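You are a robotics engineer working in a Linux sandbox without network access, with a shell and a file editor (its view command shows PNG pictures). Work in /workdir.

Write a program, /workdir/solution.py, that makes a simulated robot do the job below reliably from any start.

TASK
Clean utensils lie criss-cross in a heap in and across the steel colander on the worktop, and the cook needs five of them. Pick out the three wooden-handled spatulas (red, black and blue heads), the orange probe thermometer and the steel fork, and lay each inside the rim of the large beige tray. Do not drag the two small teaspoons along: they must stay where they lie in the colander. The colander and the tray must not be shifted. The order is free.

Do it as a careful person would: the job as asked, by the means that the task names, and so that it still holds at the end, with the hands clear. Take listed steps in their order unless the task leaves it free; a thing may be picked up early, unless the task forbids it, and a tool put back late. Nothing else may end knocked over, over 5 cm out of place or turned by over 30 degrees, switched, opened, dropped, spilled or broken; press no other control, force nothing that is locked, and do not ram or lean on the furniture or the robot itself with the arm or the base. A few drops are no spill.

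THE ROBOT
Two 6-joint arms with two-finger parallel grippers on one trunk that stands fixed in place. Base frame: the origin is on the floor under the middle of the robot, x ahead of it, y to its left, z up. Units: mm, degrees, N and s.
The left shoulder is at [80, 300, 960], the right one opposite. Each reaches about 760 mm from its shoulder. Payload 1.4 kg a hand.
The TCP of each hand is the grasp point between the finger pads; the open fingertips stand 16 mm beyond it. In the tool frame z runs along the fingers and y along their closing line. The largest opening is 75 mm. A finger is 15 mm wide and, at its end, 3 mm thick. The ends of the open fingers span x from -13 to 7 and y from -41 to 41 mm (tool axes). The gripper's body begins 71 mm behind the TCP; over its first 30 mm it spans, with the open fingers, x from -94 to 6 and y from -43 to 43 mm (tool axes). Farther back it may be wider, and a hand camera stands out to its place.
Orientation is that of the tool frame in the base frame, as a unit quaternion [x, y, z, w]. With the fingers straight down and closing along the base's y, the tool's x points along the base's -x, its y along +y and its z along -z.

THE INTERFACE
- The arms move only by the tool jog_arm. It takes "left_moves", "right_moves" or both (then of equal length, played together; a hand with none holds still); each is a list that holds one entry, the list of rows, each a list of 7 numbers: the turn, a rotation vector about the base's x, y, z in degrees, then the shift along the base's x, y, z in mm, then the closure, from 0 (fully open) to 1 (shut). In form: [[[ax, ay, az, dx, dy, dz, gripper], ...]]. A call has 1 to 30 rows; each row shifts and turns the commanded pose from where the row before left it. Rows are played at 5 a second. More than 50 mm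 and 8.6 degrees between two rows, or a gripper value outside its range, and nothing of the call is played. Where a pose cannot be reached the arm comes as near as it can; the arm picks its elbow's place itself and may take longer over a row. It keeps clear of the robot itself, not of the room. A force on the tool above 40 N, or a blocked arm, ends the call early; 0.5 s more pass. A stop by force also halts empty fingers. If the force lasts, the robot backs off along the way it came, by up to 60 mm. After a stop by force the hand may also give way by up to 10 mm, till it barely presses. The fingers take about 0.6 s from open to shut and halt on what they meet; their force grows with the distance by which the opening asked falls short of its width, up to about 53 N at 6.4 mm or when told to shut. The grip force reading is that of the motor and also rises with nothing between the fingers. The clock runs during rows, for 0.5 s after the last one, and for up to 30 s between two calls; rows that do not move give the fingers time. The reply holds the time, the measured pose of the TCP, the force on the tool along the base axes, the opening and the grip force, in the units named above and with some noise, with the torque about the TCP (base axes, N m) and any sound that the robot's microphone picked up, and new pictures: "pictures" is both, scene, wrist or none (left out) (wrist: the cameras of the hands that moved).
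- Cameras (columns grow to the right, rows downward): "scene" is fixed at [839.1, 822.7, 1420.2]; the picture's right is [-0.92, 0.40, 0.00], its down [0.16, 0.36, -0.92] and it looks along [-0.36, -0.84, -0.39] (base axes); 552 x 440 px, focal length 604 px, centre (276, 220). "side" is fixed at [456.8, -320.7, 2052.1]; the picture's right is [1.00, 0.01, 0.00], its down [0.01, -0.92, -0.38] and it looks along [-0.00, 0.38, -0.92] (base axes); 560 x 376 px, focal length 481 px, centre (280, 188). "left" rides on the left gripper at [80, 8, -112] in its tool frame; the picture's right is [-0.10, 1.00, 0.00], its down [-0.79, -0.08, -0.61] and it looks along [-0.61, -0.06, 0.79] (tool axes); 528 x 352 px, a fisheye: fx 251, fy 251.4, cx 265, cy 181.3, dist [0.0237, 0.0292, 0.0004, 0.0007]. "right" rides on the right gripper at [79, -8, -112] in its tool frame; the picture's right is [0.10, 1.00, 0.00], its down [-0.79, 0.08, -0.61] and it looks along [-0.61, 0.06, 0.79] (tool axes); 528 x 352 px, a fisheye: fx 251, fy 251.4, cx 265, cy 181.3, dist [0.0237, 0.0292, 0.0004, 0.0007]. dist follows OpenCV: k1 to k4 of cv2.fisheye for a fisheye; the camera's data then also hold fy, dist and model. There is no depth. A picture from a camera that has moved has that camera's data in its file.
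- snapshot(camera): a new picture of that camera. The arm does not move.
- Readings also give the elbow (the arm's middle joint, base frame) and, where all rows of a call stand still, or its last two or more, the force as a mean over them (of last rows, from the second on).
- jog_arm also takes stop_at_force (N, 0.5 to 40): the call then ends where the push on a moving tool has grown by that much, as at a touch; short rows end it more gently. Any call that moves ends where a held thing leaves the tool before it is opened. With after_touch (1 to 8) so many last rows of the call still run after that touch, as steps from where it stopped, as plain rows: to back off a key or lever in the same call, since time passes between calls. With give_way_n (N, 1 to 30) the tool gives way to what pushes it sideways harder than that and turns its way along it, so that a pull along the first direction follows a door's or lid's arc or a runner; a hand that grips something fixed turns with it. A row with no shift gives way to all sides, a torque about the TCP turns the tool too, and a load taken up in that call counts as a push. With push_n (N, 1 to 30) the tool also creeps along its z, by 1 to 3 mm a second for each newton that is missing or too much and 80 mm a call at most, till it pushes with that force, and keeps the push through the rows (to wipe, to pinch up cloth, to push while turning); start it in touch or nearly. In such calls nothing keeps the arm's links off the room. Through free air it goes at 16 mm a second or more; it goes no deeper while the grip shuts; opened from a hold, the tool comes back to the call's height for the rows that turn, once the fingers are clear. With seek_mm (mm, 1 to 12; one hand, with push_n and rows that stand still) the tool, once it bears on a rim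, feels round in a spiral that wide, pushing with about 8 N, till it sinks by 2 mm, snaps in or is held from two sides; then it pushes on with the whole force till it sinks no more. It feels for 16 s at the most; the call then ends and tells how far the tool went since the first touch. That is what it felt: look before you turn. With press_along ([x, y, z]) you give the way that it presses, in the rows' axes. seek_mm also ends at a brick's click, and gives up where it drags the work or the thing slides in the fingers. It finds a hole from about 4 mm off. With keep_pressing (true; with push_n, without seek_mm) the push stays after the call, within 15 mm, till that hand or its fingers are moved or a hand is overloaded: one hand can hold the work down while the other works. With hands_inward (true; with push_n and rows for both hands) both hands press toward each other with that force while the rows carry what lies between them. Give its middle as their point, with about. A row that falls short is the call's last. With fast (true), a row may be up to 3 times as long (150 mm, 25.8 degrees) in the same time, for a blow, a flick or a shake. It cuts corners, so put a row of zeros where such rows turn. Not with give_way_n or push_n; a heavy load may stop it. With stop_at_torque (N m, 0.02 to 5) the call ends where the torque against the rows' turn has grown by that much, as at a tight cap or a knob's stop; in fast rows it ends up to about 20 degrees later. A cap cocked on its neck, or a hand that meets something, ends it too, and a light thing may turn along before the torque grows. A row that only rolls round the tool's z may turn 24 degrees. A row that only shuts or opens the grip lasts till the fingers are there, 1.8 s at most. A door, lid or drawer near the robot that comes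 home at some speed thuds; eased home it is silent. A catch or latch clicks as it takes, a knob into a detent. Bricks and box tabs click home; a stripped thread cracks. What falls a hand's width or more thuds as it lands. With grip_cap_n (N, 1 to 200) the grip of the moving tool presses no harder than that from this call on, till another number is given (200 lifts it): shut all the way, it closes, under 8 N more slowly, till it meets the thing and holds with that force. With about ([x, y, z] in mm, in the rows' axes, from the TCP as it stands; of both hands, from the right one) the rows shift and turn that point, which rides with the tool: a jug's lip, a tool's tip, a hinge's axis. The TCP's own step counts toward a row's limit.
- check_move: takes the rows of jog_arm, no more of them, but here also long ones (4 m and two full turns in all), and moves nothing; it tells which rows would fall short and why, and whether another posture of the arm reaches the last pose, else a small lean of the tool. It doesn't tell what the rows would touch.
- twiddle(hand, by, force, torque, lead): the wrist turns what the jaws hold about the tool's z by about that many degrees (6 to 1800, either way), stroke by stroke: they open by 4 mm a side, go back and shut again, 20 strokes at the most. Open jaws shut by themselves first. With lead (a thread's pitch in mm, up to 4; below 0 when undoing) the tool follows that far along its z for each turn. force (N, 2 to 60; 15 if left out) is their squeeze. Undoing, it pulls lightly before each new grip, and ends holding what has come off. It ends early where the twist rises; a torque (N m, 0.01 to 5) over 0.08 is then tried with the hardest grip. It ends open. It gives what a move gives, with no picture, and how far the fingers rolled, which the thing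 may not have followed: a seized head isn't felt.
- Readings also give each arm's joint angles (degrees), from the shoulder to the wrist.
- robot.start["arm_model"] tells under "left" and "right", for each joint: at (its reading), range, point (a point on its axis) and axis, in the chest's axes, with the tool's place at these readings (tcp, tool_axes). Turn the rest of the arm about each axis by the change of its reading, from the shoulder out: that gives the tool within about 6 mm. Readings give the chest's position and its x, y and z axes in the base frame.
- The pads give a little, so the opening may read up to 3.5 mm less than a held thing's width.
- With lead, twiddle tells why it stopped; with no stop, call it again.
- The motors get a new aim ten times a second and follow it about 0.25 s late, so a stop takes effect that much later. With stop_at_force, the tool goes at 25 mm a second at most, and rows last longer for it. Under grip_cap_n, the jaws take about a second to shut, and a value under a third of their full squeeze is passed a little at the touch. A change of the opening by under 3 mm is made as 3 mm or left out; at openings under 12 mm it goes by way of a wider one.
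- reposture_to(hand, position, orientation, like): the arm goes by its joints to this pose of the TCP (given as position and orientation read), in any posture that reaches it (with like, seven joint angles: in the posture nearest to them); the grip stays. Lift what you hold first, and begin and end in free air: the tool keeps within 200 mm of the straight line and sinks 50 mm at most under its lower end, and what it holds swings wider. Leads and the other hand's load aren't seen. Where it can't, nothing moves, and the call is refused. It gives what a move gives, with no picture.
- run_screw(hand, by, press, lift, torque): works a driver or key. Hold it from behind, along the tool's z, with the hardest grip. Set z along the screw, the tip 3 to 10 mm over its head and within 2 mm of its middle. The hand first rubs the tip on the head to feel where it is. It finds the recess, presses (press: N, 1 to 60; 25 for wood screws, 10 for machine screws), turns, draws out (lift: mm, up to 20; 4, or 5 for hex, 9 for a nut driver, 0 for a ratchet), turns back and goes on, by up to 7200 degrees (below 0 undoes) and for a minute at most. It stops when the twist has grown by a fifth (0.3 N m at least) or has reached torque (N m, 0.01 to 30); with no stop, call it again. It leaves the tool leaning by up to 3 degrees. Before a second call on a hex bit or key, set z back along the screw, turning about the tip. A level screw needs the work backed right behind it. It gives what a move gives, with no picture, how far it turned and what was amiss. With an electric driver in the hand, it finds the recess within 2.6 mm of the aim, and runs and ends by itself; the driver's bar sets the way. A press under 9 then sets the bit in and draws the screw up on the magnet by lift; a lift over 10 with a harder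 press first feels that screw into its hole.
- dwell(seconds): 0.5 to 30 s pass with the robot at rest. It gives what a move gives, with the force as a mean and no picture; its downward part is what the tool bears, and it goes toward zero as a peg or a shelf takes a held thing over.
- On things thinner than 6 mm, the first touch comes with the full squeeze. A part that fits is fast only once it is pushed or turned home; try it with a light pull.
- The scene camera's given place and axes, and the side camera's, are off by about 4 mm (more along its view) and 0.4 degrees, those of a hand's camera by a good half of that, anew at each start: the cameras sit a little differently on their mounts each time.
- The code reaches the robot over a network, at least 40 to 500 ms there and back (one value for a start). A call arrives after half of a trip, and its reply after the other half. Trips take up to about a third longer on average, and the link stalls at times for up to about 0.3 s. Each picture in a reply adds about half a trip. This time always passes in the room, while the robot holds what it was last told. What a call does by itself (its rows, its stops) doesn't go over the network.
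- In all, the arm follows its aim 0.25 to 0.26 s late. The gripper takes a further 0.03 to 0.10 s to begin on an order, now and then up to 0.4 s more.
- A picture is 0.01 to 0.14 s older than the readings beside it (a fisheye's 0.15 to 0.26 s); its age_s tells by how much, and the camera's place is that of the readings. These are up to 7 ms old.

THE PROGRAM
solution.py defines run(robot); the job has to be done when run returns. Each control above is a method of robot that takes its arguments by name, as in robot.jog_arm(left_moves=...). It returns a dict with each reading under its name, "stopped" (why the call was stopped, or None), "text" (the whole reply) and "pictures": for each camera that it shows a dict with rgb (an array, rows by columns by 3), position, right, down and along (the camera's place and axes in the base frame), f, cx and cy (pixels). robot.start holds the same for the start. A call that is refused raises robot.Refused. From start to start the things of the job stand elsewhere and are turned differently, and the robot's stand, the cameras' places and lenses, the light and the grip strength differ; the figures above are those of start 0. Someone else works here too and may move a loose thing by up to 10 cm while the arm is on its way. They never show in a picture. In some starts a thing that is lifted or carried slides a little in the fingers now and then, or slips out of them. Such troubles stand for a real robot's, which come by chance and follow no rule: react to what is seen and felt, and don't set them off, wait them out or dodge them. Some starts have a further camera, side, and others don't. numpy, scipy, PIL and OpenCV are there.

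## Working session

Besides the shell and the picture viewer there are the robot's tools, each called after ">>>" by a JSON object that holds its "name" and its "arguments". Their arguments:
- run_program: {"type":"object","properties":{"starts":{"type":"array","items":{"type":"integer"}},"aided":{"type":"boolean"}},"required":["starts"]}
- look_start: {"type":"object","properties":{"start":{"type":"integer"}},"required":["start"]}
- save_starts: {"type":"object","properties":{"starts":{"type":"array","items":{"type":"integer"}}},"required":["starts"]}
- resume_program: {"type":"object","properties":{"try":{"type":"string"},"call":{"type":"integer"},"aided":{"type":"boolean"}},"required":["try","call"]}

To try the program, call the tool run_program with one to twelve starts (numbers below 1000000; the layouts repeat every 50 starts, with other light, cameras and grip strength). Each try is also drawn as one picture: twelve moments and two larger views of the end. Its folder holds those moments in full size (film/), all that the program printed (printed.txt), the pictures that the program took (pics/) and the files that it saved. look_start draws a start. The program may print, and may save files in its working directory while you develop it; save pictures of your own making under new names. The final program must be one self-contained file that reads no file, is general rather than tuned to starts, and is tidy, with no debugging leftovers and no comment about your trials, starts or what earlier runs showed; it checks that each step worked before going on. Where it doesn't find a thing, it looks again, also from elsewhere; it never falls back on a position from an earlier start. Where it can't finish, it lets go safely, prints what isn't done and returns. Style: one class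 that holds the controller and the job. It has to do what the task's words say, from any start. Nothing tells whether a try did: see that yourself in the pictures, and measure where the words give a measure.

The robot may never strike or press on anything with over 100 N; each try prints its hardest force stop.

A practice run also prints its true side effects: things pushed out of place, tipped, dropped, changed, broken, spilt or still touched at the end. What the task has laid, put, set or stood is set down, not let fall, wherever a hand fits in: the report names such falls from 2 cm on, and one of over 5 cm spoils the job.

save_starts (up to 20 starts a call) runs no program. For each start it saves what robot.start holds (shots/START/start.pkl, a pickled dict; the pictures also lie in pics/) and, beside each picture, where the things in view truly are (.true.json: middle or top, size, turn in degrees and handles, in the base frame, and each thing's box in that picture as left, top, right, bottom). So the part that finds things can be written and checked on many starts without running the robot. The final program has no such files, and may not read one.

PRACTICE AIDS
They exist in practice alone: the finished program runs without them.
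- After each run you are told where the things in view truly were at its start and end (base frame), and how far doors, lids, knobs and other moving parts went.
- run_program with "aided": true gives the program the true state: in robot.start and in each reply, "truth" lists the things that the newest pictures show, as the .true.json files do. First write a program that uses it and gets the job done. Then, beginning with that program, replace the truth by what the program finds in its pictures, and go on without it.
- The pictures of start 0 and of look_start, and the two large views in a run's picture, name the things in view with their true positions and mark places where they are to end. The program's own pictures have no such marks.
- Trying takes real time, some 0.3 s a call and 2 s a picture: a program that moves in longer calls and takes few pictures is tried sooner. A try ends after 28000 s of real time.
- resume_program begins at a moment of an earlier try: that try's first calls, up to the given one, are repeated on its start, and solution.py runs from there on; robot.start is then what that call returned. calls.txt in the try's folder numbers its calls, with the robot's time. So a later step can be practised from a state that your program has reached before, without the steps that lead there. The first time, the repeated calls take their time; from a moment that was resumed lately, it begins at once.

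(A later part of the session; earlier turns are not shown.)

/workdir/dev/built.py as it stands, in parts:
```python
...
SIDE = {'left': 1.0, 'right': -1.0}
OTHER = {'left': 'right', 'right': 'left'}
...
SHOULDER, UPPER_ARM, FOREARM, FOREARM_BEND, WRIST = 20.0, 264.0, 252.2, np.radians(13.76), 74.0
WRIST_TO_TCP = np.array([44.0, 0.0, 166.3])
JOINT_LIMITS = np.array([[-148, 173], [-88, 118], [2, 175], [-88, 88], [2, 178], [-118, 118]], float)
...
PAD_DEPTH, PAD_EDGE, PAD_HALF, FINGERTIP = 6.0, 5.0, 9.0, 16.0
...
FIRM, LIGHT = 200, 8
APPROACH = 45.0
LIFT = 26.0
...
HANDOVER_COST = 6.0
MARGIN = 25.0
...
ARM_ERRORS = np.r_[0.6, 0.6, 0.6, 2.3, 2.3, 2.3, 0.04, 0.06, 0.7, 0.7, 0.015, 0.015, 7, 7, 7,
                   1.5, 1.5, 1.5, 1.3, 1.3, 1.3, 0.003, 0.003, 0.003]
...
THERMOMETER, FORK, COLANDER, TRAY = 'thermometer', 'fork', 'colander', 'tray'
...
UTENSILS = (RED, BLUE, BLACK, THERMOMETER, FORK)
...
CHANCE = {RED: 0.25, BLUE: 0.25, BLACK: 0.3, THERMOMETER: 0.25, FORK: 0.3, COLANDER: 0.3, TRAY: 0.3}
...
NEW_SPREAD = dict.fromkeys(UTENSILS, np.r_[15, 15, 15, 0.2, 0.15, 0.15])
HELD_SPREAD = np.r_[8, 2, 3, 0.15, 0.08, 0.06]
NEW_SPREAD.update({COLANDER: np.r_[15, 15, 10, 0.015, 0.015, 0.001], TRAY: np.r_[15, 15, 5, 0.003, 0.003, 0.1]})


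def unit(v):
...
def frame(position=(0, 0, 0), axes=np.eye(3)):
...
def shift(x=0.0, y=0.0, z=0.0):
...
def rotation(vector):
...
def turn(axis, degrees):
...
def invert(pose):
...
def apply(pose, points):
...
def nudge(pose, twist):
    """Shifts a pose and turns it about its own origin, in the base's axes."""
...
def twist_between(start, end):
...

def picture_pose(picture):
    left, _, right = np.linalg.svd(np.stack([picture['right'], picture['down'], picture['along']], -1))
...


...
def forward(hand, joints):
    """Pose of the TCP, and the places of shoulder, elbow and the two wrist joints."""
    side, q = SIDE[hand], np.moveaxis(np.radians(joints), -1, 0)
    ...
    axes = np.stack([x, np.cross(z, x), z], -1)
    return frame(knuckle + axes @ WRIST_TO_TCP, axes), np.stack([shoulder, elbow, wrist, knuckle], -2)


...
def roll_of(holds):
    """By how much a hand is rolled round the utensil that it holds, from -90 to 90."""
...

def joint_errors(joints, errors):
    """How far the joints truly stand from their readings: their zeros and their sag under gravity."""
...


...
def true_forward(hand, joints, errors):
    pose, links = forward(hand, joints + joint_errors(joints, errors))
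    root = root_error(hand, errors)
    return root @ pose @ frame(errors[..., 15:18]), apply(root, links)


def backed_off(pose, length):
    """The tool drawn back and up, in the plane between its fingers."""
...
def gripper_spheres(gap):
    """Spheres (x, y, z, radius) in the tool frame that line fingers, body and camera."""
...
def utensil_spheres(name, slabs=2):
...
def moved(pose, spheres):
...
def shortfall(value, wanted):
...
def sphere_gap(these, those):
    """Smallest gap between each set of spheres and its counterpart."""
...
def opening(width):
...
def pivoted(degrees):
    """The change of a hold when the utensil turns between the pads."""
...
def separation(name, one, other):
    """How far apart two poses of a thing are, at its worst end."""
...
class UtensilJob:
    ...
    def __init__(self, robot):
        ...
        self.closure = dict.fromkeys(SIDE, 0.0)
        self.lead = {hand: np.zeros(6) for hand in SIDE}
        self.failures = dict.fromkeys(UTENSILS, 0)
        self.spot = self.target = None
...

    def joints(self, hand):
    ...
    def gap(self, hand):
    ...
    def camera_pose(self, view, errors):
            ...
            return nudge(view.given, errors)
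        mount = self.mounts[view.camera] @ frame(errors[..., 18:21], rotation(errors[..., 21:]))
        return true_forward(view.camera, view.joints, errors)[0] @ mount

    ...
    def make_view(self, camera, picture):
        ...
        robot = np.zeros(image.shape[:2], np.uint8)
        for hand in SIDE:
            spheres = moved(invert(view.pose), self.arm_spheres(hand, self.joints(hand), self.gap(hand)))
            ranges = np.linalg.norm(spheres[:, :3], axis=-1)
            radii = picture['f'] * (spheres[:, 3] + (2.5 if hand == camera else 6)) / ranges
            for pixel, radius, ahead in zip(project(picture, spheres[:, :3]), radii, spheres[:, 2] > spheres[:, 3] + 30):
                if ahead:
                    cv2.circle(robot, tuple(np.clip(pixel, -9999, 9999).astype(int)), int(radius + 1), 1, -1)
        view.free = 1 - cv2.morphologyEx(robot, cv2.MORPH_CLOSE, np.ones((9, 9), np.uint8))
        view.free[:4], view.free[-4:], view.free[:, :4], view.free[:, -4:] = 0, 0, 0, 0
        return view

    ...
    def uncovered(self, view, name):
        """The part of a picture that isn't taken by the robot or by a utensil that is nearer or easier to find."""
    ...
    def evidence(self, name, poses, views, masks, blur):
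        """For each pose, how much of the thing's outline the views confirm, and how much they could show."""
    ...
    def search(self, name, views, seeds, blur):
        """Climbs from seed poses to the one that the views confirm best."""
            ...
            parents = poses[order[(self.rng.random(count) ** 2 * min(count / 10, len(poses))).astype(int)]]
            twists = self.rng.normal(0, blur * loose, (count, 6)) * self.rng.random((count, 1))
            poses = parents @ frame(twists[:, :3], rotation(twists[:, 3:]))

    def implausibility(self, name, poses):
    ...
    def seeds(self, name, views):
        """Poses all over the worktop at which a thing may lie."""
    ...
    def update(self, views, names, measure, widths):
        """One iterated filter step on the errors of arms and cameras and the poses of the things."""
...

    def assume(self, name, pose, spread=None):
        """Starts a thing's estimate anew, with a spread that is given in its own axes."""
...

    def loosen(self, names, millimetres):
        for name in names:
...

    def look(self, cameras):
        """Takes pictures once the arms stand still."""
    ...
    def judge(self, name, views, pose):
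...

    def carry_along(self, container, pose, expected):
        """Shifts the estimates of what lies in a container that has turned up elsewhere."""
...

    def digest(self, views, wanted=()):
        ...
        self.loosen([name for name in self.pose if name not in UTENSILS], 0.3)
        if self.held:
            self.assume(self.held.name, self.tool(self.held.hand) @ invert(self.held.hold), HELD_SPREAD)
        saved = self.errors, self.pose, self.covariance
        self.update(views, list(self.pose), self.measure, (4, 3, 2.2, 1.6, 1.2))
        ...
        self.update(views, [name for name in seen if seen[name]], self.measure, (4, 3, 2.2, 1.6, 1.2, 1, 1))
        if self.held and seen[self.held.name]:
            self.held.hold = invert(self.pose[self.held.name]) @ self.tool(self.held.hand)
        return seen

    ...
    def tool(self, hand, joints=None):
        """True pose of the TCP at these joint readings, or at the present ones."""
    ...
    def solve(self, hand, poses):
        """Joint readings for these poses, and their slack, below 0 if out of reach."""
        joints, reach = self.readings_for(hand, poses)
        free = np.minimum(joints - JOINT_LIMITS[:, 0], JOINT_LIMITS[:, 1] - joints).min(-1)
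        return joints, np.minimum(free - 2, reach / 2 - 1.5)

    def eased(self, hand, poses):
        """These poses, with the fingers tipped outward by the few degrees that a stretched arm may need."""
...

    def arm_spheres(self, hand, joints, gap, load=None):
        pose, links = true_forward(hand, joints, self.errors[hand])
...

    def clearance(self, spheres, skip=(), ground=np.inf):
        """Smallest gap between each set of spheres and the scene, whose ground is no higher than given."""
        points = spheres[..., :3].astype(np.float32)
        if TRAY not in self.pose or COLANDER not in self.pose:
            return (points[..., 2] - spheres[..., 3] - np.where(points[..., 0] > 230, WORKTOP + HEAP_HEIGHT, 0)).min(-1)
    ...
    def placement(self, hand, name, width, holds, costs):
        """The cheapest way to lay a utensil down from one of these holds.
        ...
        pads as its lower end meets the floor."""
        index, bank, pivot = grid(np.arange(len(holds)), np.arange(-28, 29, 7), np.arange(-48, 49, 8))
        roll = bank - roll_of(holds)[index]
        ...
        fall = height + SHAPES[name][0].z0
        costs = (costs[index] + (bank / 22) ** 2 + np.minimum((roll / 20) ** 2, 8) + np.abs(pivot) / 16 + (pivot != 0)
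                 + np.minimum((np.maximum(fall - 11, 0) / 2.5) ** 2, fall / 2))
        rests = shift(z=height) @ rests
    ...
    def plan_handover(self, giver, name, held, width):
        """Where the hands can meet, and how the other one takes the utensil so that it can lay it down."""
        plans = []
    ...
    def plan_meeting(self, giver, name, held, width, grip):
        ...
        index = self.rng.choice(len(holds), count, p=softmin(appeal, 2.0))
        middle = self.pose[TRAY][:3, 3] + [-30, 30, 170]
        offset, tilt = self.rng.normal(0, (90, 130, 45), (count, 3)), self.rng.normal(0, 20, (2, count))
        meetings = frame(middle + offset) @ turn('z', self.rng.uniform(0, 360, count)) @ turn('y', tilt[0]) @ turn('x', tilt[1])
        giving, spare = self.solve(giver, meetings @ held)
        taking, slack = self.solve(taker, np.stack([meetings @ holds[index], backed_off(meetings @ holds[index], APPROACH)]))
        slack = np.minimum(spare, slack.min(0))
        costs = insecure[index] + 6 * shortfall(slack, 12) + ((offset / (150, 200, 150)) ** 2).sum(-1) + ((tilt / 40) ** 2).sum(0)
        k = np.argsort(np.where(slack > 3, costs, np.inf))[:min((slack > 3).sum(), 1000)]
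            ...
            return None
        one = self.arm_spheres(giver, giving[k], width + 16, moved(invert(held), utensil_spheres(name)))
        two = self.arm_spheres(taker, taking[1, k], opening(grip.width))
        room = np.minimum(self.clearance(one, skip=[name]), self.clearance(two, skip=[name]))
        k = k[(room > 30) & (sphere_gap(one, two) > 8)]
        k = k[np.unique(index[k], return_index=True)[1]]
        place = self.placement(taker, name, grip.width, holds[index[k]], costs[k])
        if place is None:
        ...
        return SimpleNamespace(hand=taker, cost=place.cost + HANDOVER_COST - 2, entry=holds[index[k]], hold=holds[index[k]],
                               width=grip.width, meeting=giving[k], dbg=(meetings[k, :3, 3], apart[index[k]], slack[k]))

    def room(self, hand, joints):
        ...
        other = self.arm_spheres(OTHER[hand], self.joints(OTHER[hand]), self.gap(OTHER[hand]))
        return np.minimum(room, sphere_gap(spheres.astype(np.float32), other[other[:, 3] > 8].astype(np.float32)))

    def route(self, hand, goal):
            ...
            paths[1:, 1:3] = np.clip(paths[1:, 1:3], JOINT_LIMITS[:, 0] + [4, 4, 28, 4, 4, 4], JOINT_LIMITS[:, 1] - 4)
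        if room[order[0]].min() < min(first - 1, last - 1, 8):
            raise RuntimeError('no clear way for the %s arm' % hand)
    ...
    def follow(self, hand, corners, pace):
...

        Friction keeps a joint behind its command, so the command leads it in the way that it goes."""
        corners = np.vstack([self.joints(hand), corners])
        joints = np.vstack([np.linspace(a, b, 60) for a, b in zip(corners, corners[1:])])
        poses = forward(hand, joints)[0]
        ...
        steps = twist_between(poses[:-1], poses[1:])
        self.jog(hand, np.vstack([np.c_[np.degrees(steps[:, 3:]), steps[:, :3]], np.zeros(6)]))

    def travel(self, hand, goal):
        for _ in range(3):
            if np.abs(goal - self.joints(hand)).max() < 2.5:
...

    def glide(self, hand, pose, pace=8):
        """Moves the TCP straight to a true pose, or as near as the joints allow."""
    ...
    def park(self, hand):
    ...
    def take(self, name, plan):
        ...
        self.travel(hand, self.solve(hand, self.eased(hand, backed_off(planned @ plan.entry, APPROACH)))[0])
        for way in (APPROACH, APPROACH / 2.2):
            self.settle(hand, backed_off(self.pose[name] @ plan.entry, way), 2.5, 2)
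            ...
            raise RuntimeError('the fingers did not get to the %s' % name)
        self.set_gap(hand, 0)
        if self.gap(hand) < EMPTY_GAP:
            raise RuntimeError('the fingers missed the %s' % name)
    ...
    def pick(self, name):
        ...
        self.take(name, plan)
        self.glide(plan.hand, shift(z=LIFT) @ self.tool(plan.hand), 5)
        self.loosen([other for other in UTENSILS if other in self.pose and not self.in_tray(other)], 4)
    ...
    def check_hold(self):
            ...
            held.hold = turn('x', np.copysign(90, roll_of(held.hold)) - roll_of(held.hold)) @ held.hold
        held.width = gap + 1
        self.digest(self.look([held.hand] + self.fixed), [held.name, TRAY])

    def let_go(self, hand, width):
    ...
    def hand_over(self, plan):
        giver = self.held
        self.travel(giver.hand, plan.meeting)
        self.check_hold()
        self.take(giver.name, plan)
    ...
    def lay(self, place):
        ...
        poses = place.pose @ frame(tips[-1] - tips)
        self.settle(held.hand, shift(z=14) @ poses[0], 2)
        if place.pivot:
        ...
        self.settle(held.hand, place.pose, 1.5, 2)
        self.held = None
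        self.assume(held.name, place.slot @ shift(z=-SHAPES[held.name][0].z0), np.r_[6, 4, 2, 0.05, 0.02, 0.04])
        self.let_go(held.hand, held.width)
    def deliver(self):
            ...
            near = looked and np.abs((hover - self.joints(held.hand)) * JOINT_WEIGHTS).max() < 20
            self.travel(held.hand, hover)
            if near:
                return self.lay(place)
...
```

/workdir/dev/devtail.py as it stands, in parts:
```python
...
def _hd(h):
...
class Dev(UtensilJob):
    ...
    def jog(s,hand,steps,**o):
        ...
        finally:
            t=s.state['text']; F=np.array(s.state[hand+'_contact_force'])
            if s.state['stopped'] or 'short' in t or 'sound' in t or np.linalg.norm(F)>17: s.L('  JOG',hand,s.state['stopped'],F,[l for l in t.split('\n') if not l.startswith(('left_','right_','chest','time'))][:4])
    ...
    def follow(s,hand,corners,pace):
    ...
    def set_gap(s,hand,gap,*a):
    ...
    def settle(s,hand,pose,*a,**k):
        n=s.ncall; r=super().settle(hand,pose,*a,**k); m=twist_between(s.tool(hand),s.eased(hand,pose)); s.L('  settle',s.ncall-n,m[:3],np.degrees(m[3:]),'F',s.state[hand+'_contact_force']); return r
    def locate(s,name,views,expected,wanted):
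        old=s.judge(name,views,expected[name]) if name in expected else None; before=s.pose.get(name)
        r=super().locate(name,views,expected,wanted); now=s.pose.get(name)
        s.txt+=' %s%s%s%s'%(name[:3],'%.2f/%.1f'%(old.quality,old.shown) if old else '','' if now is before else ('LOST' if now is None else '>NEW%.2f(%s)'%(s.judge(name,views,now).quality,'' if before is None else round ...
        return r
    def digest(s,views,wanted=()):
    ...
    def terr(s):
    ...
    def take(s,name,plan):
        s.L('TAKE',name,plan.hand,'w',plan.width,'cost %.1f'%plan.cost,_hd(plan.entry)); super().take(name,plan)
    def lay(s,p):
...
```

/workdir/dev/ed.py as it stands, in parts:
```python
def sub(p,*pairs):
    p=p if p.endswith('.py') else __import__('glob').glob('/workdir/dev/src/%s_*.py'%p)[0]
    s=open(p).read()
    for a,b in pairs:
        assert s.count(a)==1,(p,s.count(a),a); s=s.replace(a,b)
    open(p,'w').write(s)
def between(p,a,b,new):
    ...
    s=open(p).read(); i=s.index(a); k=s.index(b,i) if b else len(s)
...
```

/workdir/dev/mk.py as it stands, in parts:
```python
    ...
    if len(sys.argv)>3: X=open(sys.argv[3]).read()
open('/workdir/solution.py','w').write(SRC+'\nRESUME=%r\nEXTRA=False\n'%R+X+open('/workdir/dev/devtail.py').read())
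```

```bash
cd /workdir/runs; grep -h -B3 -A4 -E 'LAY.*piv -?[1-9]' 012_start69/log.txt | grep -vE "settle" | cut -c1-230 | sed -E 's/ (col|tra|red|bla)[0-9.\/-]+[?!]*//g; s/ +/ /g' | head -30; grep -h -E 'LAY.*piv -?[1-9]' 0{08,09,10,11,12}*/log.txt | sed -E 's/ +/ /g' | cut -c1-80
```

```text
[58 222] D5 rss blu0.81/1.7 the0.82/1.6 {2 -0 1 y0 t11/11} | u-75 lean63 roll-1 skew0 off[ 0.5 -2.2]
[63 245] D6 rss blu0.66/2.3 the0.82/1.3 {1 -3 1 y-0 t21/21} | u-74 lean68 roll-1 skew0 off[ 1.2 -2.1]
[68 264] D7 rss blu0.70/2.1 the0.68/1.6 {2 -2 0 y0 t24/24} | u-73 lean68 roll-1 skew0 off[ 1.4 -2.5]
[68 264] LAY cost 3.0 piv 24 [ 0. 0.6 10. 2.5 0.5 31.5 8.5] [ 0. -80. 0.] -0
[72 274] gap right 0 -> 17.8 10.3
--
[162 548] gap right 0 -> 19.2 50.5
[167 559] D18 rss blu0.79/1.6 the0.90/1.8 {1 0 1 y-0 t3/3} | u-70 lean7 roll38 skew0 off[-3.1 -2.8]
[173 580] D19 rss blu0.65/1.6 the0.63/2.7 {0 1 -2 y0 t53/53} | u-68 lean7 roll38 skew0 off[-3.2 -2.3]
[174 586] LAY cost 13.7 piv -48 [-7. 31.2 13.2 7.3 5.6 3.2 8.7] [0. 0. 0.] 180
[177 594] gap right 0 -> 19.6 10.8
[178 603] JOG right stopped in row 17 (right hand): the held thing left the tool; the commanded pose is now the measured one [-0.6 0.5 0.6] ["right joints allow a turn about the tool's z of: [140.0, -90.0]", 'stopped in row 17
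--
[283 876] D30 rss blu0.51/2.2 the0.85/1.7 for0.13/0.2? {-5 -6 -4 y9 t29/30} | u12 lean-65 roll32 skew-0 off[0.4 0.7]
[289 895] D31 rss blu0.55/1.7 the0.78/1.4 for0.20/0.7>NEW0.46(51) {-17 34 -8 y18 t42/43} | u24 lean-63 roll45 skew-10 off[-36.2 5.3]
[294 908] D32 rss blu0.49/2.1 the0.91/2.2 for0.27/1.2>NEW0.57(20) {-33 25 -13 y22 t35/33} | u38 lean-68 roll57 skew-11 off[-27.9 10.3]
[295 913] LAY cost 17.9 piv 32 [-28. 30.6 20.7 17.3 0. 22.7 7.8] [42. 32. 0.] 180
[299 922] JOG right stopped in row 3 (right hand): the held thing left the tool; the commanded pose is now the measured one [-1. 0.3 -0.4] ["right joints allow a turn about the tool's z of: [130.0, -110.0]", 'stopped in row 3 
[299 922] TROUBLE fork the right arm was stopped: stopped in row 3 (right hand): the held thing left the tool; the commanded pose is now the measured one
[61 314] LAY cost 3.7 piv 32 [ 0. 11.9 3.1 0.3 10.3 7.2] [ 0. -80. -0.] -0
[195 783] LAY cost 5.8 piv 8 [16. 11.8 2.2 3.5 11.3 7.8] [-0. 80. 0.] 0
[255 995] LAY cost 2.4 piv 16 [-8. 6.8 2.2 0. 30.1 7.6] [ -0. -36. 0.] -0
[65 276] LAY cost 4.6 piv 24 [ 0. 14. 3.9 0.5 39.1 8.5] [ 0. -80. 0.] -0
[263 940] LAY cost 2.8 piv 16 [ 0. 0. 2. 0.6 38.5 9.8] [-28. -28. 0.] -10
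[63 326] LAY cost 2.0 piv 8 [ 0. 10.8 1.5 0.3 58.2 8.5] [ 0. -80. 0.] 0
[67 336] LAY cost 4.3 piv 32 [ 0. 13.4 3.9 0.3 15.8 8.5] [ 0. -80. 0.] -0
[252 983] LAY cost 1.7 piv 8 [ 0. 11.6 1.6 0. 61.2 8.3] [ 14. -36. 0.] -0
[0 3] LAY cost 4.0 piv 32 [ 0. 13. 3.7 0.3 15.4 8.5] [ 0. -80. 0.] -0
[65 256] LAY cost 3.2 piv 24 [-7. -6. 9.2 2.7 0.4 30.2 7.9] [ -0. -80. 0.] -0
[172 575] LAY cost 5.6 piv 48 [ 0. 0.2 5.3 4. 1.6 20. 8.5] [0. 0. 0.] -0
[229 746] LAY cost 2.5 piv 16 [ 7. 4.4 2.6 2.1 0. 37.9 6.5] [-28. -40. 0.] -0
[66 288] LAY cost 3.1 piv 24 [ 0. -0. 11.6 2.6 0.3 34.1 7. ] [ 0. -80. 0.] 0
[234 809] LAY cost 7.6 piv 32 [7. 7. 6.4 3.2 3.5 7.7 5.7] [ 0. 80. 0.] 0
[356 1218] LAY cost 10.8 piv -48 [28. 17.2 10.8 6.4 2.1 0.9 7.2] [-42. 44. 0.] 0
[68 264] LAY cost 3.0 piv 24 [ 0. 0.6 10. 2.5 0.5 31.5 8.5] [ 0. -80. 0.] -0
[174 586] LAY cost 13.7 piv -48 [-7. 31.2 13.2 7.3 5.6 3.2 8.7] [0. 0. 0.] 180
[295 913] LAY cost 17.9 piv 32 [-28. 30.6 20.7 17.3 0. 22.7 7.8] [42. 32. 0.] 18
[174 651] LAY cost 5.4 piv 8 [-7. -8.2 11.4 1.8 3.3 10.5 6.9] [ 0. 76. 0.] 180
[341 1188] LAY cost 5.7 piv 24 [-21. -20.2 13.4 5.3 0. 4.4 8.5] [-28. -40. -0.] grep: 009*/log.txt: No such file or directory
```

```bash
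cd /workdir/dev; python - <<'E'
from ed import *
sub('a',
 ("WRIST_TO_TCP = np.array([44.0, 0.0, 166.3])","WRIST_MOTOR, WRIST_TO_TCP = 60.0, np.array([44.0, 0.0, 166.3])"),
 ('"""Pose of the TCP, and the places of shoulder, elbow and the two wrist joints."""','"""Pose of the TCP, and the middles of spheres that line the arm."""'),
 ("""    return frame(knuckle + axes @ WRIST_TO_TCP, axes), np.stack([shoulder, elbow, wrist, knuckle], -2)
""","""    motor = knuckle - WRIST_MOTOR * normal
    middles = [*np.linspace(shoulder, elbow, 5)[2:4], *np.linspace(elbow, wrist, 5), (wrist + knuckle) / 2, knuckle,
               motor, motor - 50 * along]
    return frame(knuckle + axes @ WRIST_TO_TCP, axes), np.stack(middles, -2)
"""),
 ("""HELD_SPREAD = np.r_[8, 2, 3, 0.15, 0.08, 0.06]
NEW_SPREAD.update({COLANDER: np.r_[15, 15, 10, 0.015, 0.015, 0.001], TRAY: np.r_[15, 15, 5, 0.003, 0.003, 0.1]})
""","""NEW_SPREAD.update({COLANDER: np.r_[15, 15, 10, 0.015, 0.015, 0.001], TRAY: np.r_[15, 15, 5, 0.003, 0.003, 0.1]})
HELD_SPREAD = np.r_[5, 1.2, 2, 0.1, 0.06, 0.015]
"""),
 ("""def picture_pose(picture):""","""def displacement(twist):
    return frame(twist[..., :3], rotation(twist[..., 3:]))


def picture_pose(picture):"""),
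 ("""def joint_errors(""","""def pinch(hold):
    \"\"\"The frame in which the pads pinch a utensil, in its own: x runs along it, y from pad to pad.\"\"\"
    return shift((hold @ shift(z=PAD_DEPTH))[0, 3]) @ turn('x', roll_of(hold))


def joint_errors("""),
 ("    pose, links = forward(hand, joints + joint_errors(joints, errors))","    pose, middles = forward(hand, joints + joint_errors(joints, errors))"),
 ("apply(root, links)","apply(root, middles)"),
)
sub('bb',("        self.lead = {hand: np.zeros(6) for hand in SIDE}\n","        self.lead, self.unreached = {hand: np.zeros(6) for hand in SIDE}, {}\n"))
sub('c',
 ("self.mounts[view.camera] @ frame(errors[..., 18:21], rotation(errors[..., 21:]))","self.mounts[view.camera] @ displacement(errors[..., 18:])"),
 ("""            twists = self.rng.normal(0, blur * loose, (count, 6)) * self.rng.random((count, 1))
            poses = parents @ frame(twists[:, :3], rotation(twists[:, 3:]))
""","""            poses = parents @ displacement(self.scatter(blur * loose, count))

    def scatter(self, spread, count):
        return self.rng.normal(0, spread, (count, 6)) * self.rng.random((count, 1))
"""))
between('c','    def assume(','    def loosen(','''    def assume(self, name, pose, spread=None, about=np.eye(4)):
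        """Starts a thing's estimate anew, with a spread that is given in a frame that rides on it."""
        block, local = self.block[name], pose @ about
        axes = block_diag(local[:3, :3], local[:3, :3])
        axes[:3, 3:] = np.cross(local[:3, :3].T, (pose - local)[:3, 3]).T
        self.pose[name] = pose
        self.covariance[block], self.covariance[:, block] = 0, 0
        self.covariance[np.ix_(block, block)] = axes * (NEW_SPREAD[name] if spread is None else spread) ** 2 @ axes.T

    def tie_to_hand(self):
        """Puts the held utensil's estimate where the hand has it, with the arm's errors and some play between the pads."""
        held, steps = self.held, ARM_ERRORS / 20
        poses = true_forward(held.hand, self.joints(held.hand), self.errors[held.hand] + np.diag(steps))[0] @ invert(held.hold)
        self.assume(held.name, self.tool(held.hand) @ invert(held.hold), HELD_SPREAD, pinch(held.hold))
        link = np.eye(len(self.covariance))
        link[np.ix_(self.block[held.name], self.block[held.hand])] = twist_between(self.pose[held.name], poses).T / steps
        self.covariance = link @ self.covariance @ link.T

''')
between('c','    def locate(','    def carry_along(','''    def find_slip(self, views, expected):
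        """How the held utensil has slid or turned between the pads, as a change of its pose."""
        name, about, slip = self.held.name, pinch(self.held.hold), np.zeros(6)
        masks = [self.uncovered(view, name) for view in views]
        for spread, blur in ((6, 4), (2, 2.5), (0.8, 1.5)):
            slips = np.vstack([np.zeros(6), slip + self.scatter(spread, 1500) * (1, 0.3, 1, 1, 1, 0.3)])
            changes = about @ displacement(slips * HELD_SPREAD) @ invert(about)
            support, shown = self.evidence(name, expected @ changes, views, masks, blur)
            best = np.argmax(support - CHANCE[name] * shown - 0.07 * np.linalg.norm(slips, axis=-1))
            slip = slips[best]
        return changes[best]

    def locate(self, name, views, expected, wanted):
        """Whether the views confirm a thing, or None if they don't show it. A wanted one is looked for elsewhere."""
        if wanted and self.held and self.held.name == name:
            slip, wanted = self.find_slip(views, expected[name]), False
            self.pose[name], expected[name] = self.pose[name] @ slip, expected[name] @ slip
        old = self.judge(name, views, expected[name]) if name in expected else None
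        if old and old.shown < 0.4:
            return None
        if wanted and (not old or old.quality < CHANCE[name] + 0.25):
            found = [self.search(name, views, old.pose @ displacement(self.scatter(NEW_SPREAD[name], 1500)), 5)] if old else []
            if not old or found[0].quality < CHANCE[name] + 0.25:
                found.append(self.search(name, views, self.seeds(name, views), 8))
            new = max(found, key=lambda result: result.score)
            if new.quality > CHANCE[name] + 0.15 and new.shown > 0.5 and (not old or new.score > old.score + 0.12 * old.shown):
                if old and name not in UTENSILS:
                    self.carry_along(name, new.pose, expected)
                self.assume(name, new.pose)
                return True
        return bool(old and old.quality > CHANCE[name])

''')
sub('c',("""        if self.held:
            self.assume(self.held.name, self.tool(self.held.hand) @ invert(self.held.hold), HELD_SPREAD)
        saved""","        saved"),
 ("        if self.held and seen[self.held.name]:\n","        if self.held:\n"))
between('d','    def arm_spheres(','    def clearance(','''    def arm_spheres(self, hand, joints, gap, load=None, errors=None):
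        pose, middles = true_forward(hand, joints, self.errors[hand] if errors is None else errors)
        spheres = gripper_spheres(gap) if load is None else np.vstack([gripper_spheres(gap), load])
        arm = np.concatenate([middles, np.full(middles.shape[:-1] + (1,), 46.0)], -1)
        return np.concatenate([moved(pose, spheres), arm], -2).astype(np.float32)

    def arms_gap(self, hand, joints, others):
        """Gap between the arms as the robot reckons it from its readings. It halts them where this is small."""
        these, those = (self.arm_spheres(arm, angles, 30, errors=0 * ARM_ERRORS) for arm, angles in ((hand, joints), (OTHER[hand], others)))
        thick = these[..., 3].reshape(-1, these.shape[-2])[0] > 8
        return sphere_gap(these[..., thick, :], those[..., thick, :])

''')
sub('d',
 ("points = spheres[..., :3].astype(np.float32)\n        if TRAY","points = spheres[..., :3]\n        if TRAY"),
 ("""        return joints, np.minimum(free - 2, reach / 2 - 1.5)
""","""        return joints, np.minimum(free - 2, reach / 2 - 1.5) - self.failures.get(self.target, 0) % 3
"""),
 ('"""Joint readings for these poses, and their slack, below 0 if out of reach."""','"""Joint readings for these poses, and their slack, below 0 if out of reach. Setbacks call for more of it."""'),
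 ("np.arange(-48, 49, 8))","np.arange(-40, 41, 8))"),
 ("""+ np.minimum((roll / 20) ** 2, 8) + np.abs(pivot) / 16 + (pivot != 0)
                 + np.minimum""","""+ np.minimum((roll / 20) ** 2, 8) + np.abs(pivot) / 16
                 + (pivot != 0) * (1 + ((bank - roll) / 15) ** 2) + np.minimum"""),
 ("""        giving, spare = self.solve(giver, meetings @ held)
        taking, slack = self.solve(taker, np.stack([meetings @ holds[index], backed_off(meetings @ holds[index], APPROACH)]))
        slack = np.minimum(spare, slack.min(0))
""","""        (giving, spare), (taking, slack) = (self.solve(hand, np.stack([poses, backed_off(poses, APPROACH)]))
                                            for hand, poses in ((giver, meetings @ held), (taker, meetings @ holds[index])))
        slack = np.minimum(spare, slack).min(0)
"""),
 ("""        one = self.arm_spheres(giver, giving[k], width + 16, moved(invert(held), utensil_spheres(name)))
        two = self.arm_spheres(taker, taking[1, k], opening(grip.width))
        room = np.minimum(self.clearance(one, skip=[name]), self.clearance(two, skip=[name]))
        k = k[(room > 30) & (sphere_gap(one, two) > 8)]
        k = k[np.unique(index[k], return_index=True)[1]]
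""","""        one = self.arm_spheres(giver, giving[0, k], width + 16, moved(invert(held), utensil_spheres(name)))
        two = self.arm_spheres(taker, taking[1, k], opening(grip.width))
        room = np.minimum(self.clearance(one, skip=[name]), self.clearance(two, skip=[name]))
        gaps = np.min([self.arms_gap(giver, giving[i, k], taking[j, k]) for i, j in ((0, 0), (0, 1), (1, 0))], 0)
        costs[k] += 6 * shortfall(gaps, 50)
        k = k[(room > 30) & (sphere_gap(one, two) > 8) & (gaps > 12)]
        k = k[np.argsort(costs[k])]
        k = k[np.unique(index[k], return_index=True)[1]]
"""),
 ("meeting=giving[k], dbg=(meetings[k, :3, 3], apart[index[k]], slack[k]))","meeting=giving[0, k], dbg=(meetings[k, :3, 3], apart[index[k]], slack[k], self.arms_gap(giver, giving[0, k], taking[0, k])))"),
 ("""        return np.minimum(room, sphere_gap(spheres.astype(np.float32), other[other[:, 3] > 8].astype(np.float32)))
""","""        room = np.minimum(room, sphere_gap(spheres, other[other[:, 3] > 8]))
        return np.minimum(room, self.arms_gap(hand, joints, self.joints(OTHER[hand])))
"""),
 ("min(first - 1, last - 1, 8)","min(first - 2, last - 2, 8)"),
)
sub('e',
 ('''Friction keeps a joint behind its command, so the command leads it in the way that it goes."""
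        corners = np.vstack([self.joints(hand), corners])''','''Friction keeps a joint behind its command, so the command leads it in the way that it goes.
        A command that was out of reach stays where it is, so the next move starts from there."""
        corners = np.vstack([self.unreached.pop(hand, self.joints(hand)), corners])'''),
 ("steps[:, :3]], np.zeros(6)]))\n","steps[:, :3]], np.zeros(6)]))\n        if 'out of reach' in self.state['text']:\n            self.unreached[hand] = corners[-1]\n"))
between('e','    def glide(',None,'''    def glide(self, hand, *poses, pace=8):
        """Moves the TCP in straight lines through true poses, or as near as the joints allow."""
        way = np.linspace(0, 1, 5)[1:, None]
        poses = np.concatenate([nudge(a, way * twist_between(a, b)) for a, b in zip((self.tool(hand), *poses), poses)])
        self.follow(hand, np.clip(self.solve(hand, self.eased(hand, poses))[0], *JOINT_LIMITS.T), pace)

    def miss(self, hand, pose):
        return np.linalg.norm(twist_between(self.tool(hand), self.eased(hand, pose)) * [1, 1, 1, 60, 60, 60])

    def settle(self, hand, pose, tolerances):
        """Closes in on a pose in short legs. Joints that stick can't make small corrections, so these take a run-up."""
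        for way in (11, 5, 0):
            self.glide(hand, backed_off(pose, way))
        for tolerance in tolerances[:-1]:
            if self.miss(hand, pose) < tolerance:
                return
            self.glide(hand, backed_off(pose, 12), pose)
        if self.miss(hand, pose) > tolerances[-1]:
            raise RuntimeError('the %s hand did not get to its place' % hand)
''')
between('f','        for way in (APPROACH, APPROACH / 2.2):','        self.set_gap(hand, 0)\n','''        for ways in ((APPROACH,), (32, 21)):
            for way in ways:
                self.glide(hand, backed_off(self.pose[name] @ plan.entry, way))
            seen = self.digest(self.look([hand] + self.fixed))
            lost = not self.held and seen[COLANDER if name == FORK else name] is False
            if lost or separation(name, self.pose[name], planned) > 15:
                raise RuntimeError('the %s is not where it was' % name)
        self.settle(hand, self.pose[name] @ plan.entry, (1.6, 1.6, 2, 2.5, 3, 5))
''')
sub('f',("shift(z=LIFT) @ self.tool(plan.hand), 5)","shift(z=LIFT) @ self.tool(plan.hand), pace=5)"),
 ("        held.width = gap + 1\n","        held.width = gap + 1\n        self.tie_to_hand()\n"),
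 ("""        giver = self.held
        self.travel(giver.hand, plan.meeting)""","""        giver = self.held
        self.park(plan.hand)
        self.travel(giver.hand, plan.meeting)"""),
 ("""            self.travel(held.hand, hover)
""","""            self.park(OTHER[held.hand])
            self.travel(held.hand, hover)
"""))
between('f','        self.settle(held.hand, shift(z=14) @ poses[0], 2)','        self.held = None\n        self.assume(held.name, place.slot','''        for height in (22, 13):
            self.glide(held.hand, shift(z=height) @ poses[0])
        if self.miss(held.hand, shift(z=13) @ poses[0]) > 14:
            raise RuntimeError('the %s did not get to its place' % held.name)
        if place.pivot:
            self.glide(held.hand, shift(z=7) @ poses[0])
            self.set_gap(held.hand, 0, LIGHT)
            self.follow(held.hand, self.solve(held.hand, shift(z=8) @ poses)[0], 8)
            held.hold = held.hold @ pivoted(place.pivot)
        self.settle(held.hand, place.pose, (3, 4, 12))
''')
sub('f',("""        for hand in SIDE:
            if not self.held or self.held.hand != hand:
                if self.closure[hand] == 1:
                    self.set_gap(hand, opening(self.gap(hand)))
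                if self.room(hand, self.joints(hand)) < MARGIN - 5:
                    self.glide(hand, backed_off(self.tool(hand), APPROACH / 1.5))
""","""        for hand in SIDE:
            if self.held and self.held.hand == hand:
                self.set_gap(hand, 0)
                continue
            if self.closure[hand] == 1:
                self.set_gap(hand, opening(self.gap(hand)))
            if self.room(hand, self.joints(hand)) < MARGIN - 5:
                self.glide(hand, backed_off(self.tool(hand), APPROACH / 1.5))
"""))
sub('devtail.py',
 ("n=s.ncall; r=super().settle(hand,pose,*a,**k); m=","n=s.ncall\n        try: super().settle(hand,pose,*a,**k)\n        finally: m="),
 ("s.state[hand+'_contact_force']); return r","s.state[hand+'_contact_force'])"),
 ("    def locate(s,name","    def find_slip(s,v,e):\n        c=super().find_slip(v,e); t=twist_between(np.eye(4),c); s.txt+=' pre'+s.terr()+(' SLIP%s'%np.r_[t[:3],np.degrees(t[3:])].round() if np.abs(t).max()>1e-6 else ''); return c\n    def locate(s,name"),
 ("'' if now is before else","'' if now is before or s.held and s.held.name==name else"),
 ("'cost %.1f'%plan.cost,_hd(plan.entry))","'cost %.1f'%plan.cost,_hd(plan.entry),np.round(np.hstack(plan.dbg) if isinstance(plan.dbg,tuple) else plan.dbg))"),
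)
E
grep -n "links\|forward(" src/*.py | grep -v "\[0\]" ; cat tplan.py; python mk.py
```

```text
src/a_geo.py:165:def forward(hand, joints):
src/a_geo.py:231:def true_forward(hand, joints, errors):
src/a_geo.py:232:    pose, middles = forward(hand, joints + joint_errors(joints, errors))
src/d_plan.py:28:        pose, middles = true_forward(hand, joints, self.errors[hand] if errors is None else errors)
from lib import *
from tg import hd,R
for s in map(int,sys.argv[1:]):
    st,o=truth.start(s); r=R(); r.start=st; j=UtensilJob(r); P=world(o); t=time.time(); out=[]
    if FORK not in P: P[FORK]=frame(P[COLANDER][:3,3]+[-20,13,-54])@turn('z',142.)@turn('y',-29.)
    if TRAY not in P or THERMOMETER not in P: print(s,'no truth'); continue
    j.pose={n:P[n] for n in P if n!=FORK}
    for n in (RED,BLACK,BLUE,THERMOMETER,FORK):
        j.pose[n]=P[n]; p=j.plan_pick(n)
        if not p: out.append(n[:3]+' NONE'); j.pose.pop(n); continue
        txt='%s %s%d c%.0f %s'%(n[:3],p.hand[0],p.width,p.dbg,hd(p.entry)); bad=p.dbg>7
        for k in range(3):
            d=j.placement(p.hand,n,p.width,p.hold[None],np.zeros(1))
            if d and d.cost<HANDOVER_COST+3: break
            h=j.plan_handover(p.hand,n,p.hold,p.width)
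            if not h or d and h.cost>d.cost: break
            p=h; txt+=' => %s c%.0f %s'%(p.hand[0],p.cost,hd(p.hold)); bad|=p.cost>14
        if not d: out.append(txt+' NOPLACE'); j.pose.pop(n); continue
        txt+=' lay c%.0f piv%d b%d r%d f%.0f'%(d.cost,d.pivot,*d.dbg[:3])
        out.append(txt if bad or d.cost>9 else n[:3]+'>'*k+'^'*int(abs(d.pivot)>16)+'h'*(p.width in(60,3.6)))
        j.pose[n]=d.slot@shift(z=-SHAPES[n][0].z0)
    print(s,' | '.join(out),'%.0fs'%(time.time()-t),flush=True)
```

```bash
cd /workdir/dev; (python tplan.py 11 14 19 36 > /tmp/a.txt 2>&1 &) ; python tplan.py 22 45 48 40 2>&1 | cut -c1-400; sleep 5; cut -c1-400 /tmp/a.txt
```

```text
22 red | bla | blu | the | for 24s
45 red^ | bla | blu | the | for 24s
48 red^ | bla | blu | the | for 18s
40 red | bla> | blu | theh | for> 33s
11 red^ | blah | blu> | the | for^ 21s
14 red^ | bla> | blu^ | the | for> 37s
19 red | bla | blu r18 c3 u-65 l9 r-34 s-0 lay c25 piv-40 b7 r41 f17 | the | for r10 c10 u6 l-41 r-32 s10 lay c3 piv0 b-7 r24 f13 23s
```

```bash
cd /workdir/dev; python - <<'E'
from ed import *
sub('d',("        middle = self.pose[TRAY][:3, 3] + [-30, 30, 170]\n","        middle = np.clip(self.pose[TRAY][:3, 3] + [-30, 0, 180], (440, -170, 0), (600, 170, np.inf))\n"))
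E
python tplan.py 19 | cut -c1-400; cat /tmp/a.txt | tail -1 | cut -c1-400; python mk.py
```

```text
19 red | bla | blu r18 c3 u-65 l9 r-34 s-0 lay c25 piv-40 b7 r41 f17 | the | for r10 c10 u6 l-41 r-32 s10 lay c3 piv0 b-7 r24 f13 23s
36 red> | blah | blu l18 c8 u40 l-4 r-48 s-0 => r c8 u-131 l40 r0 s0 lay c2 piv0 b0 r0 f8 | the> | for l24 c10 u39 l-74 r1 s4 => r c6 u-20 l30 r0 s0 lay c1 piv0 b0 r0 f12 31s
```

```bash
cd /workdir/dev; python - <<'E'
from ed import *
sub('d',("""        k = k[np.unique(index[k], return_index=True)[1]]
        place = self.placement(taker, name, grip.width, holds[index[k]], costs[k])
        if place is None:
            return None
        k = k[place.index]
        return SimpleNamespace(hand=taker, cost=place.cost + HANDOVER_COST - 2,""",
"""        k = k[np.unique(index[k], return_index=True)[1]]
        if not len(k):
            return None
        place = self.placement(taker, name, grip.width, holds[index[k]], costs[k])
        cost, k = (place.cost, k[place.index]) if place else (costs[k].min() + 2 * HANDOVER_COST, k[costs[k].argmin()])
        return SimpleNamespace(hand=taker, cost=cost + HANDOVER_COST - 2,"""),
 ('"""Where the hands can meet, and how the other one takes the utensil so that it can lay it down."""','"""Where the hands can meet, and how the other one takes the utensil, to lay it down or else to give it back."""'))
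E
python tplan.py 19 | cut -c1-400; python mk.py
```

```text
19 red | bla | blu r18 c2 u-64 l21 r-33 s-0 => l c17 u44 l-40 r0 s-0 => r c8 u-87 l30 r0 s0 lay c2 piv0 b0 r0 f9 | the | for r10 c9 u11 l-42 r-31 s10 lay c4 piv0 b-14 r16 f14 17s
```

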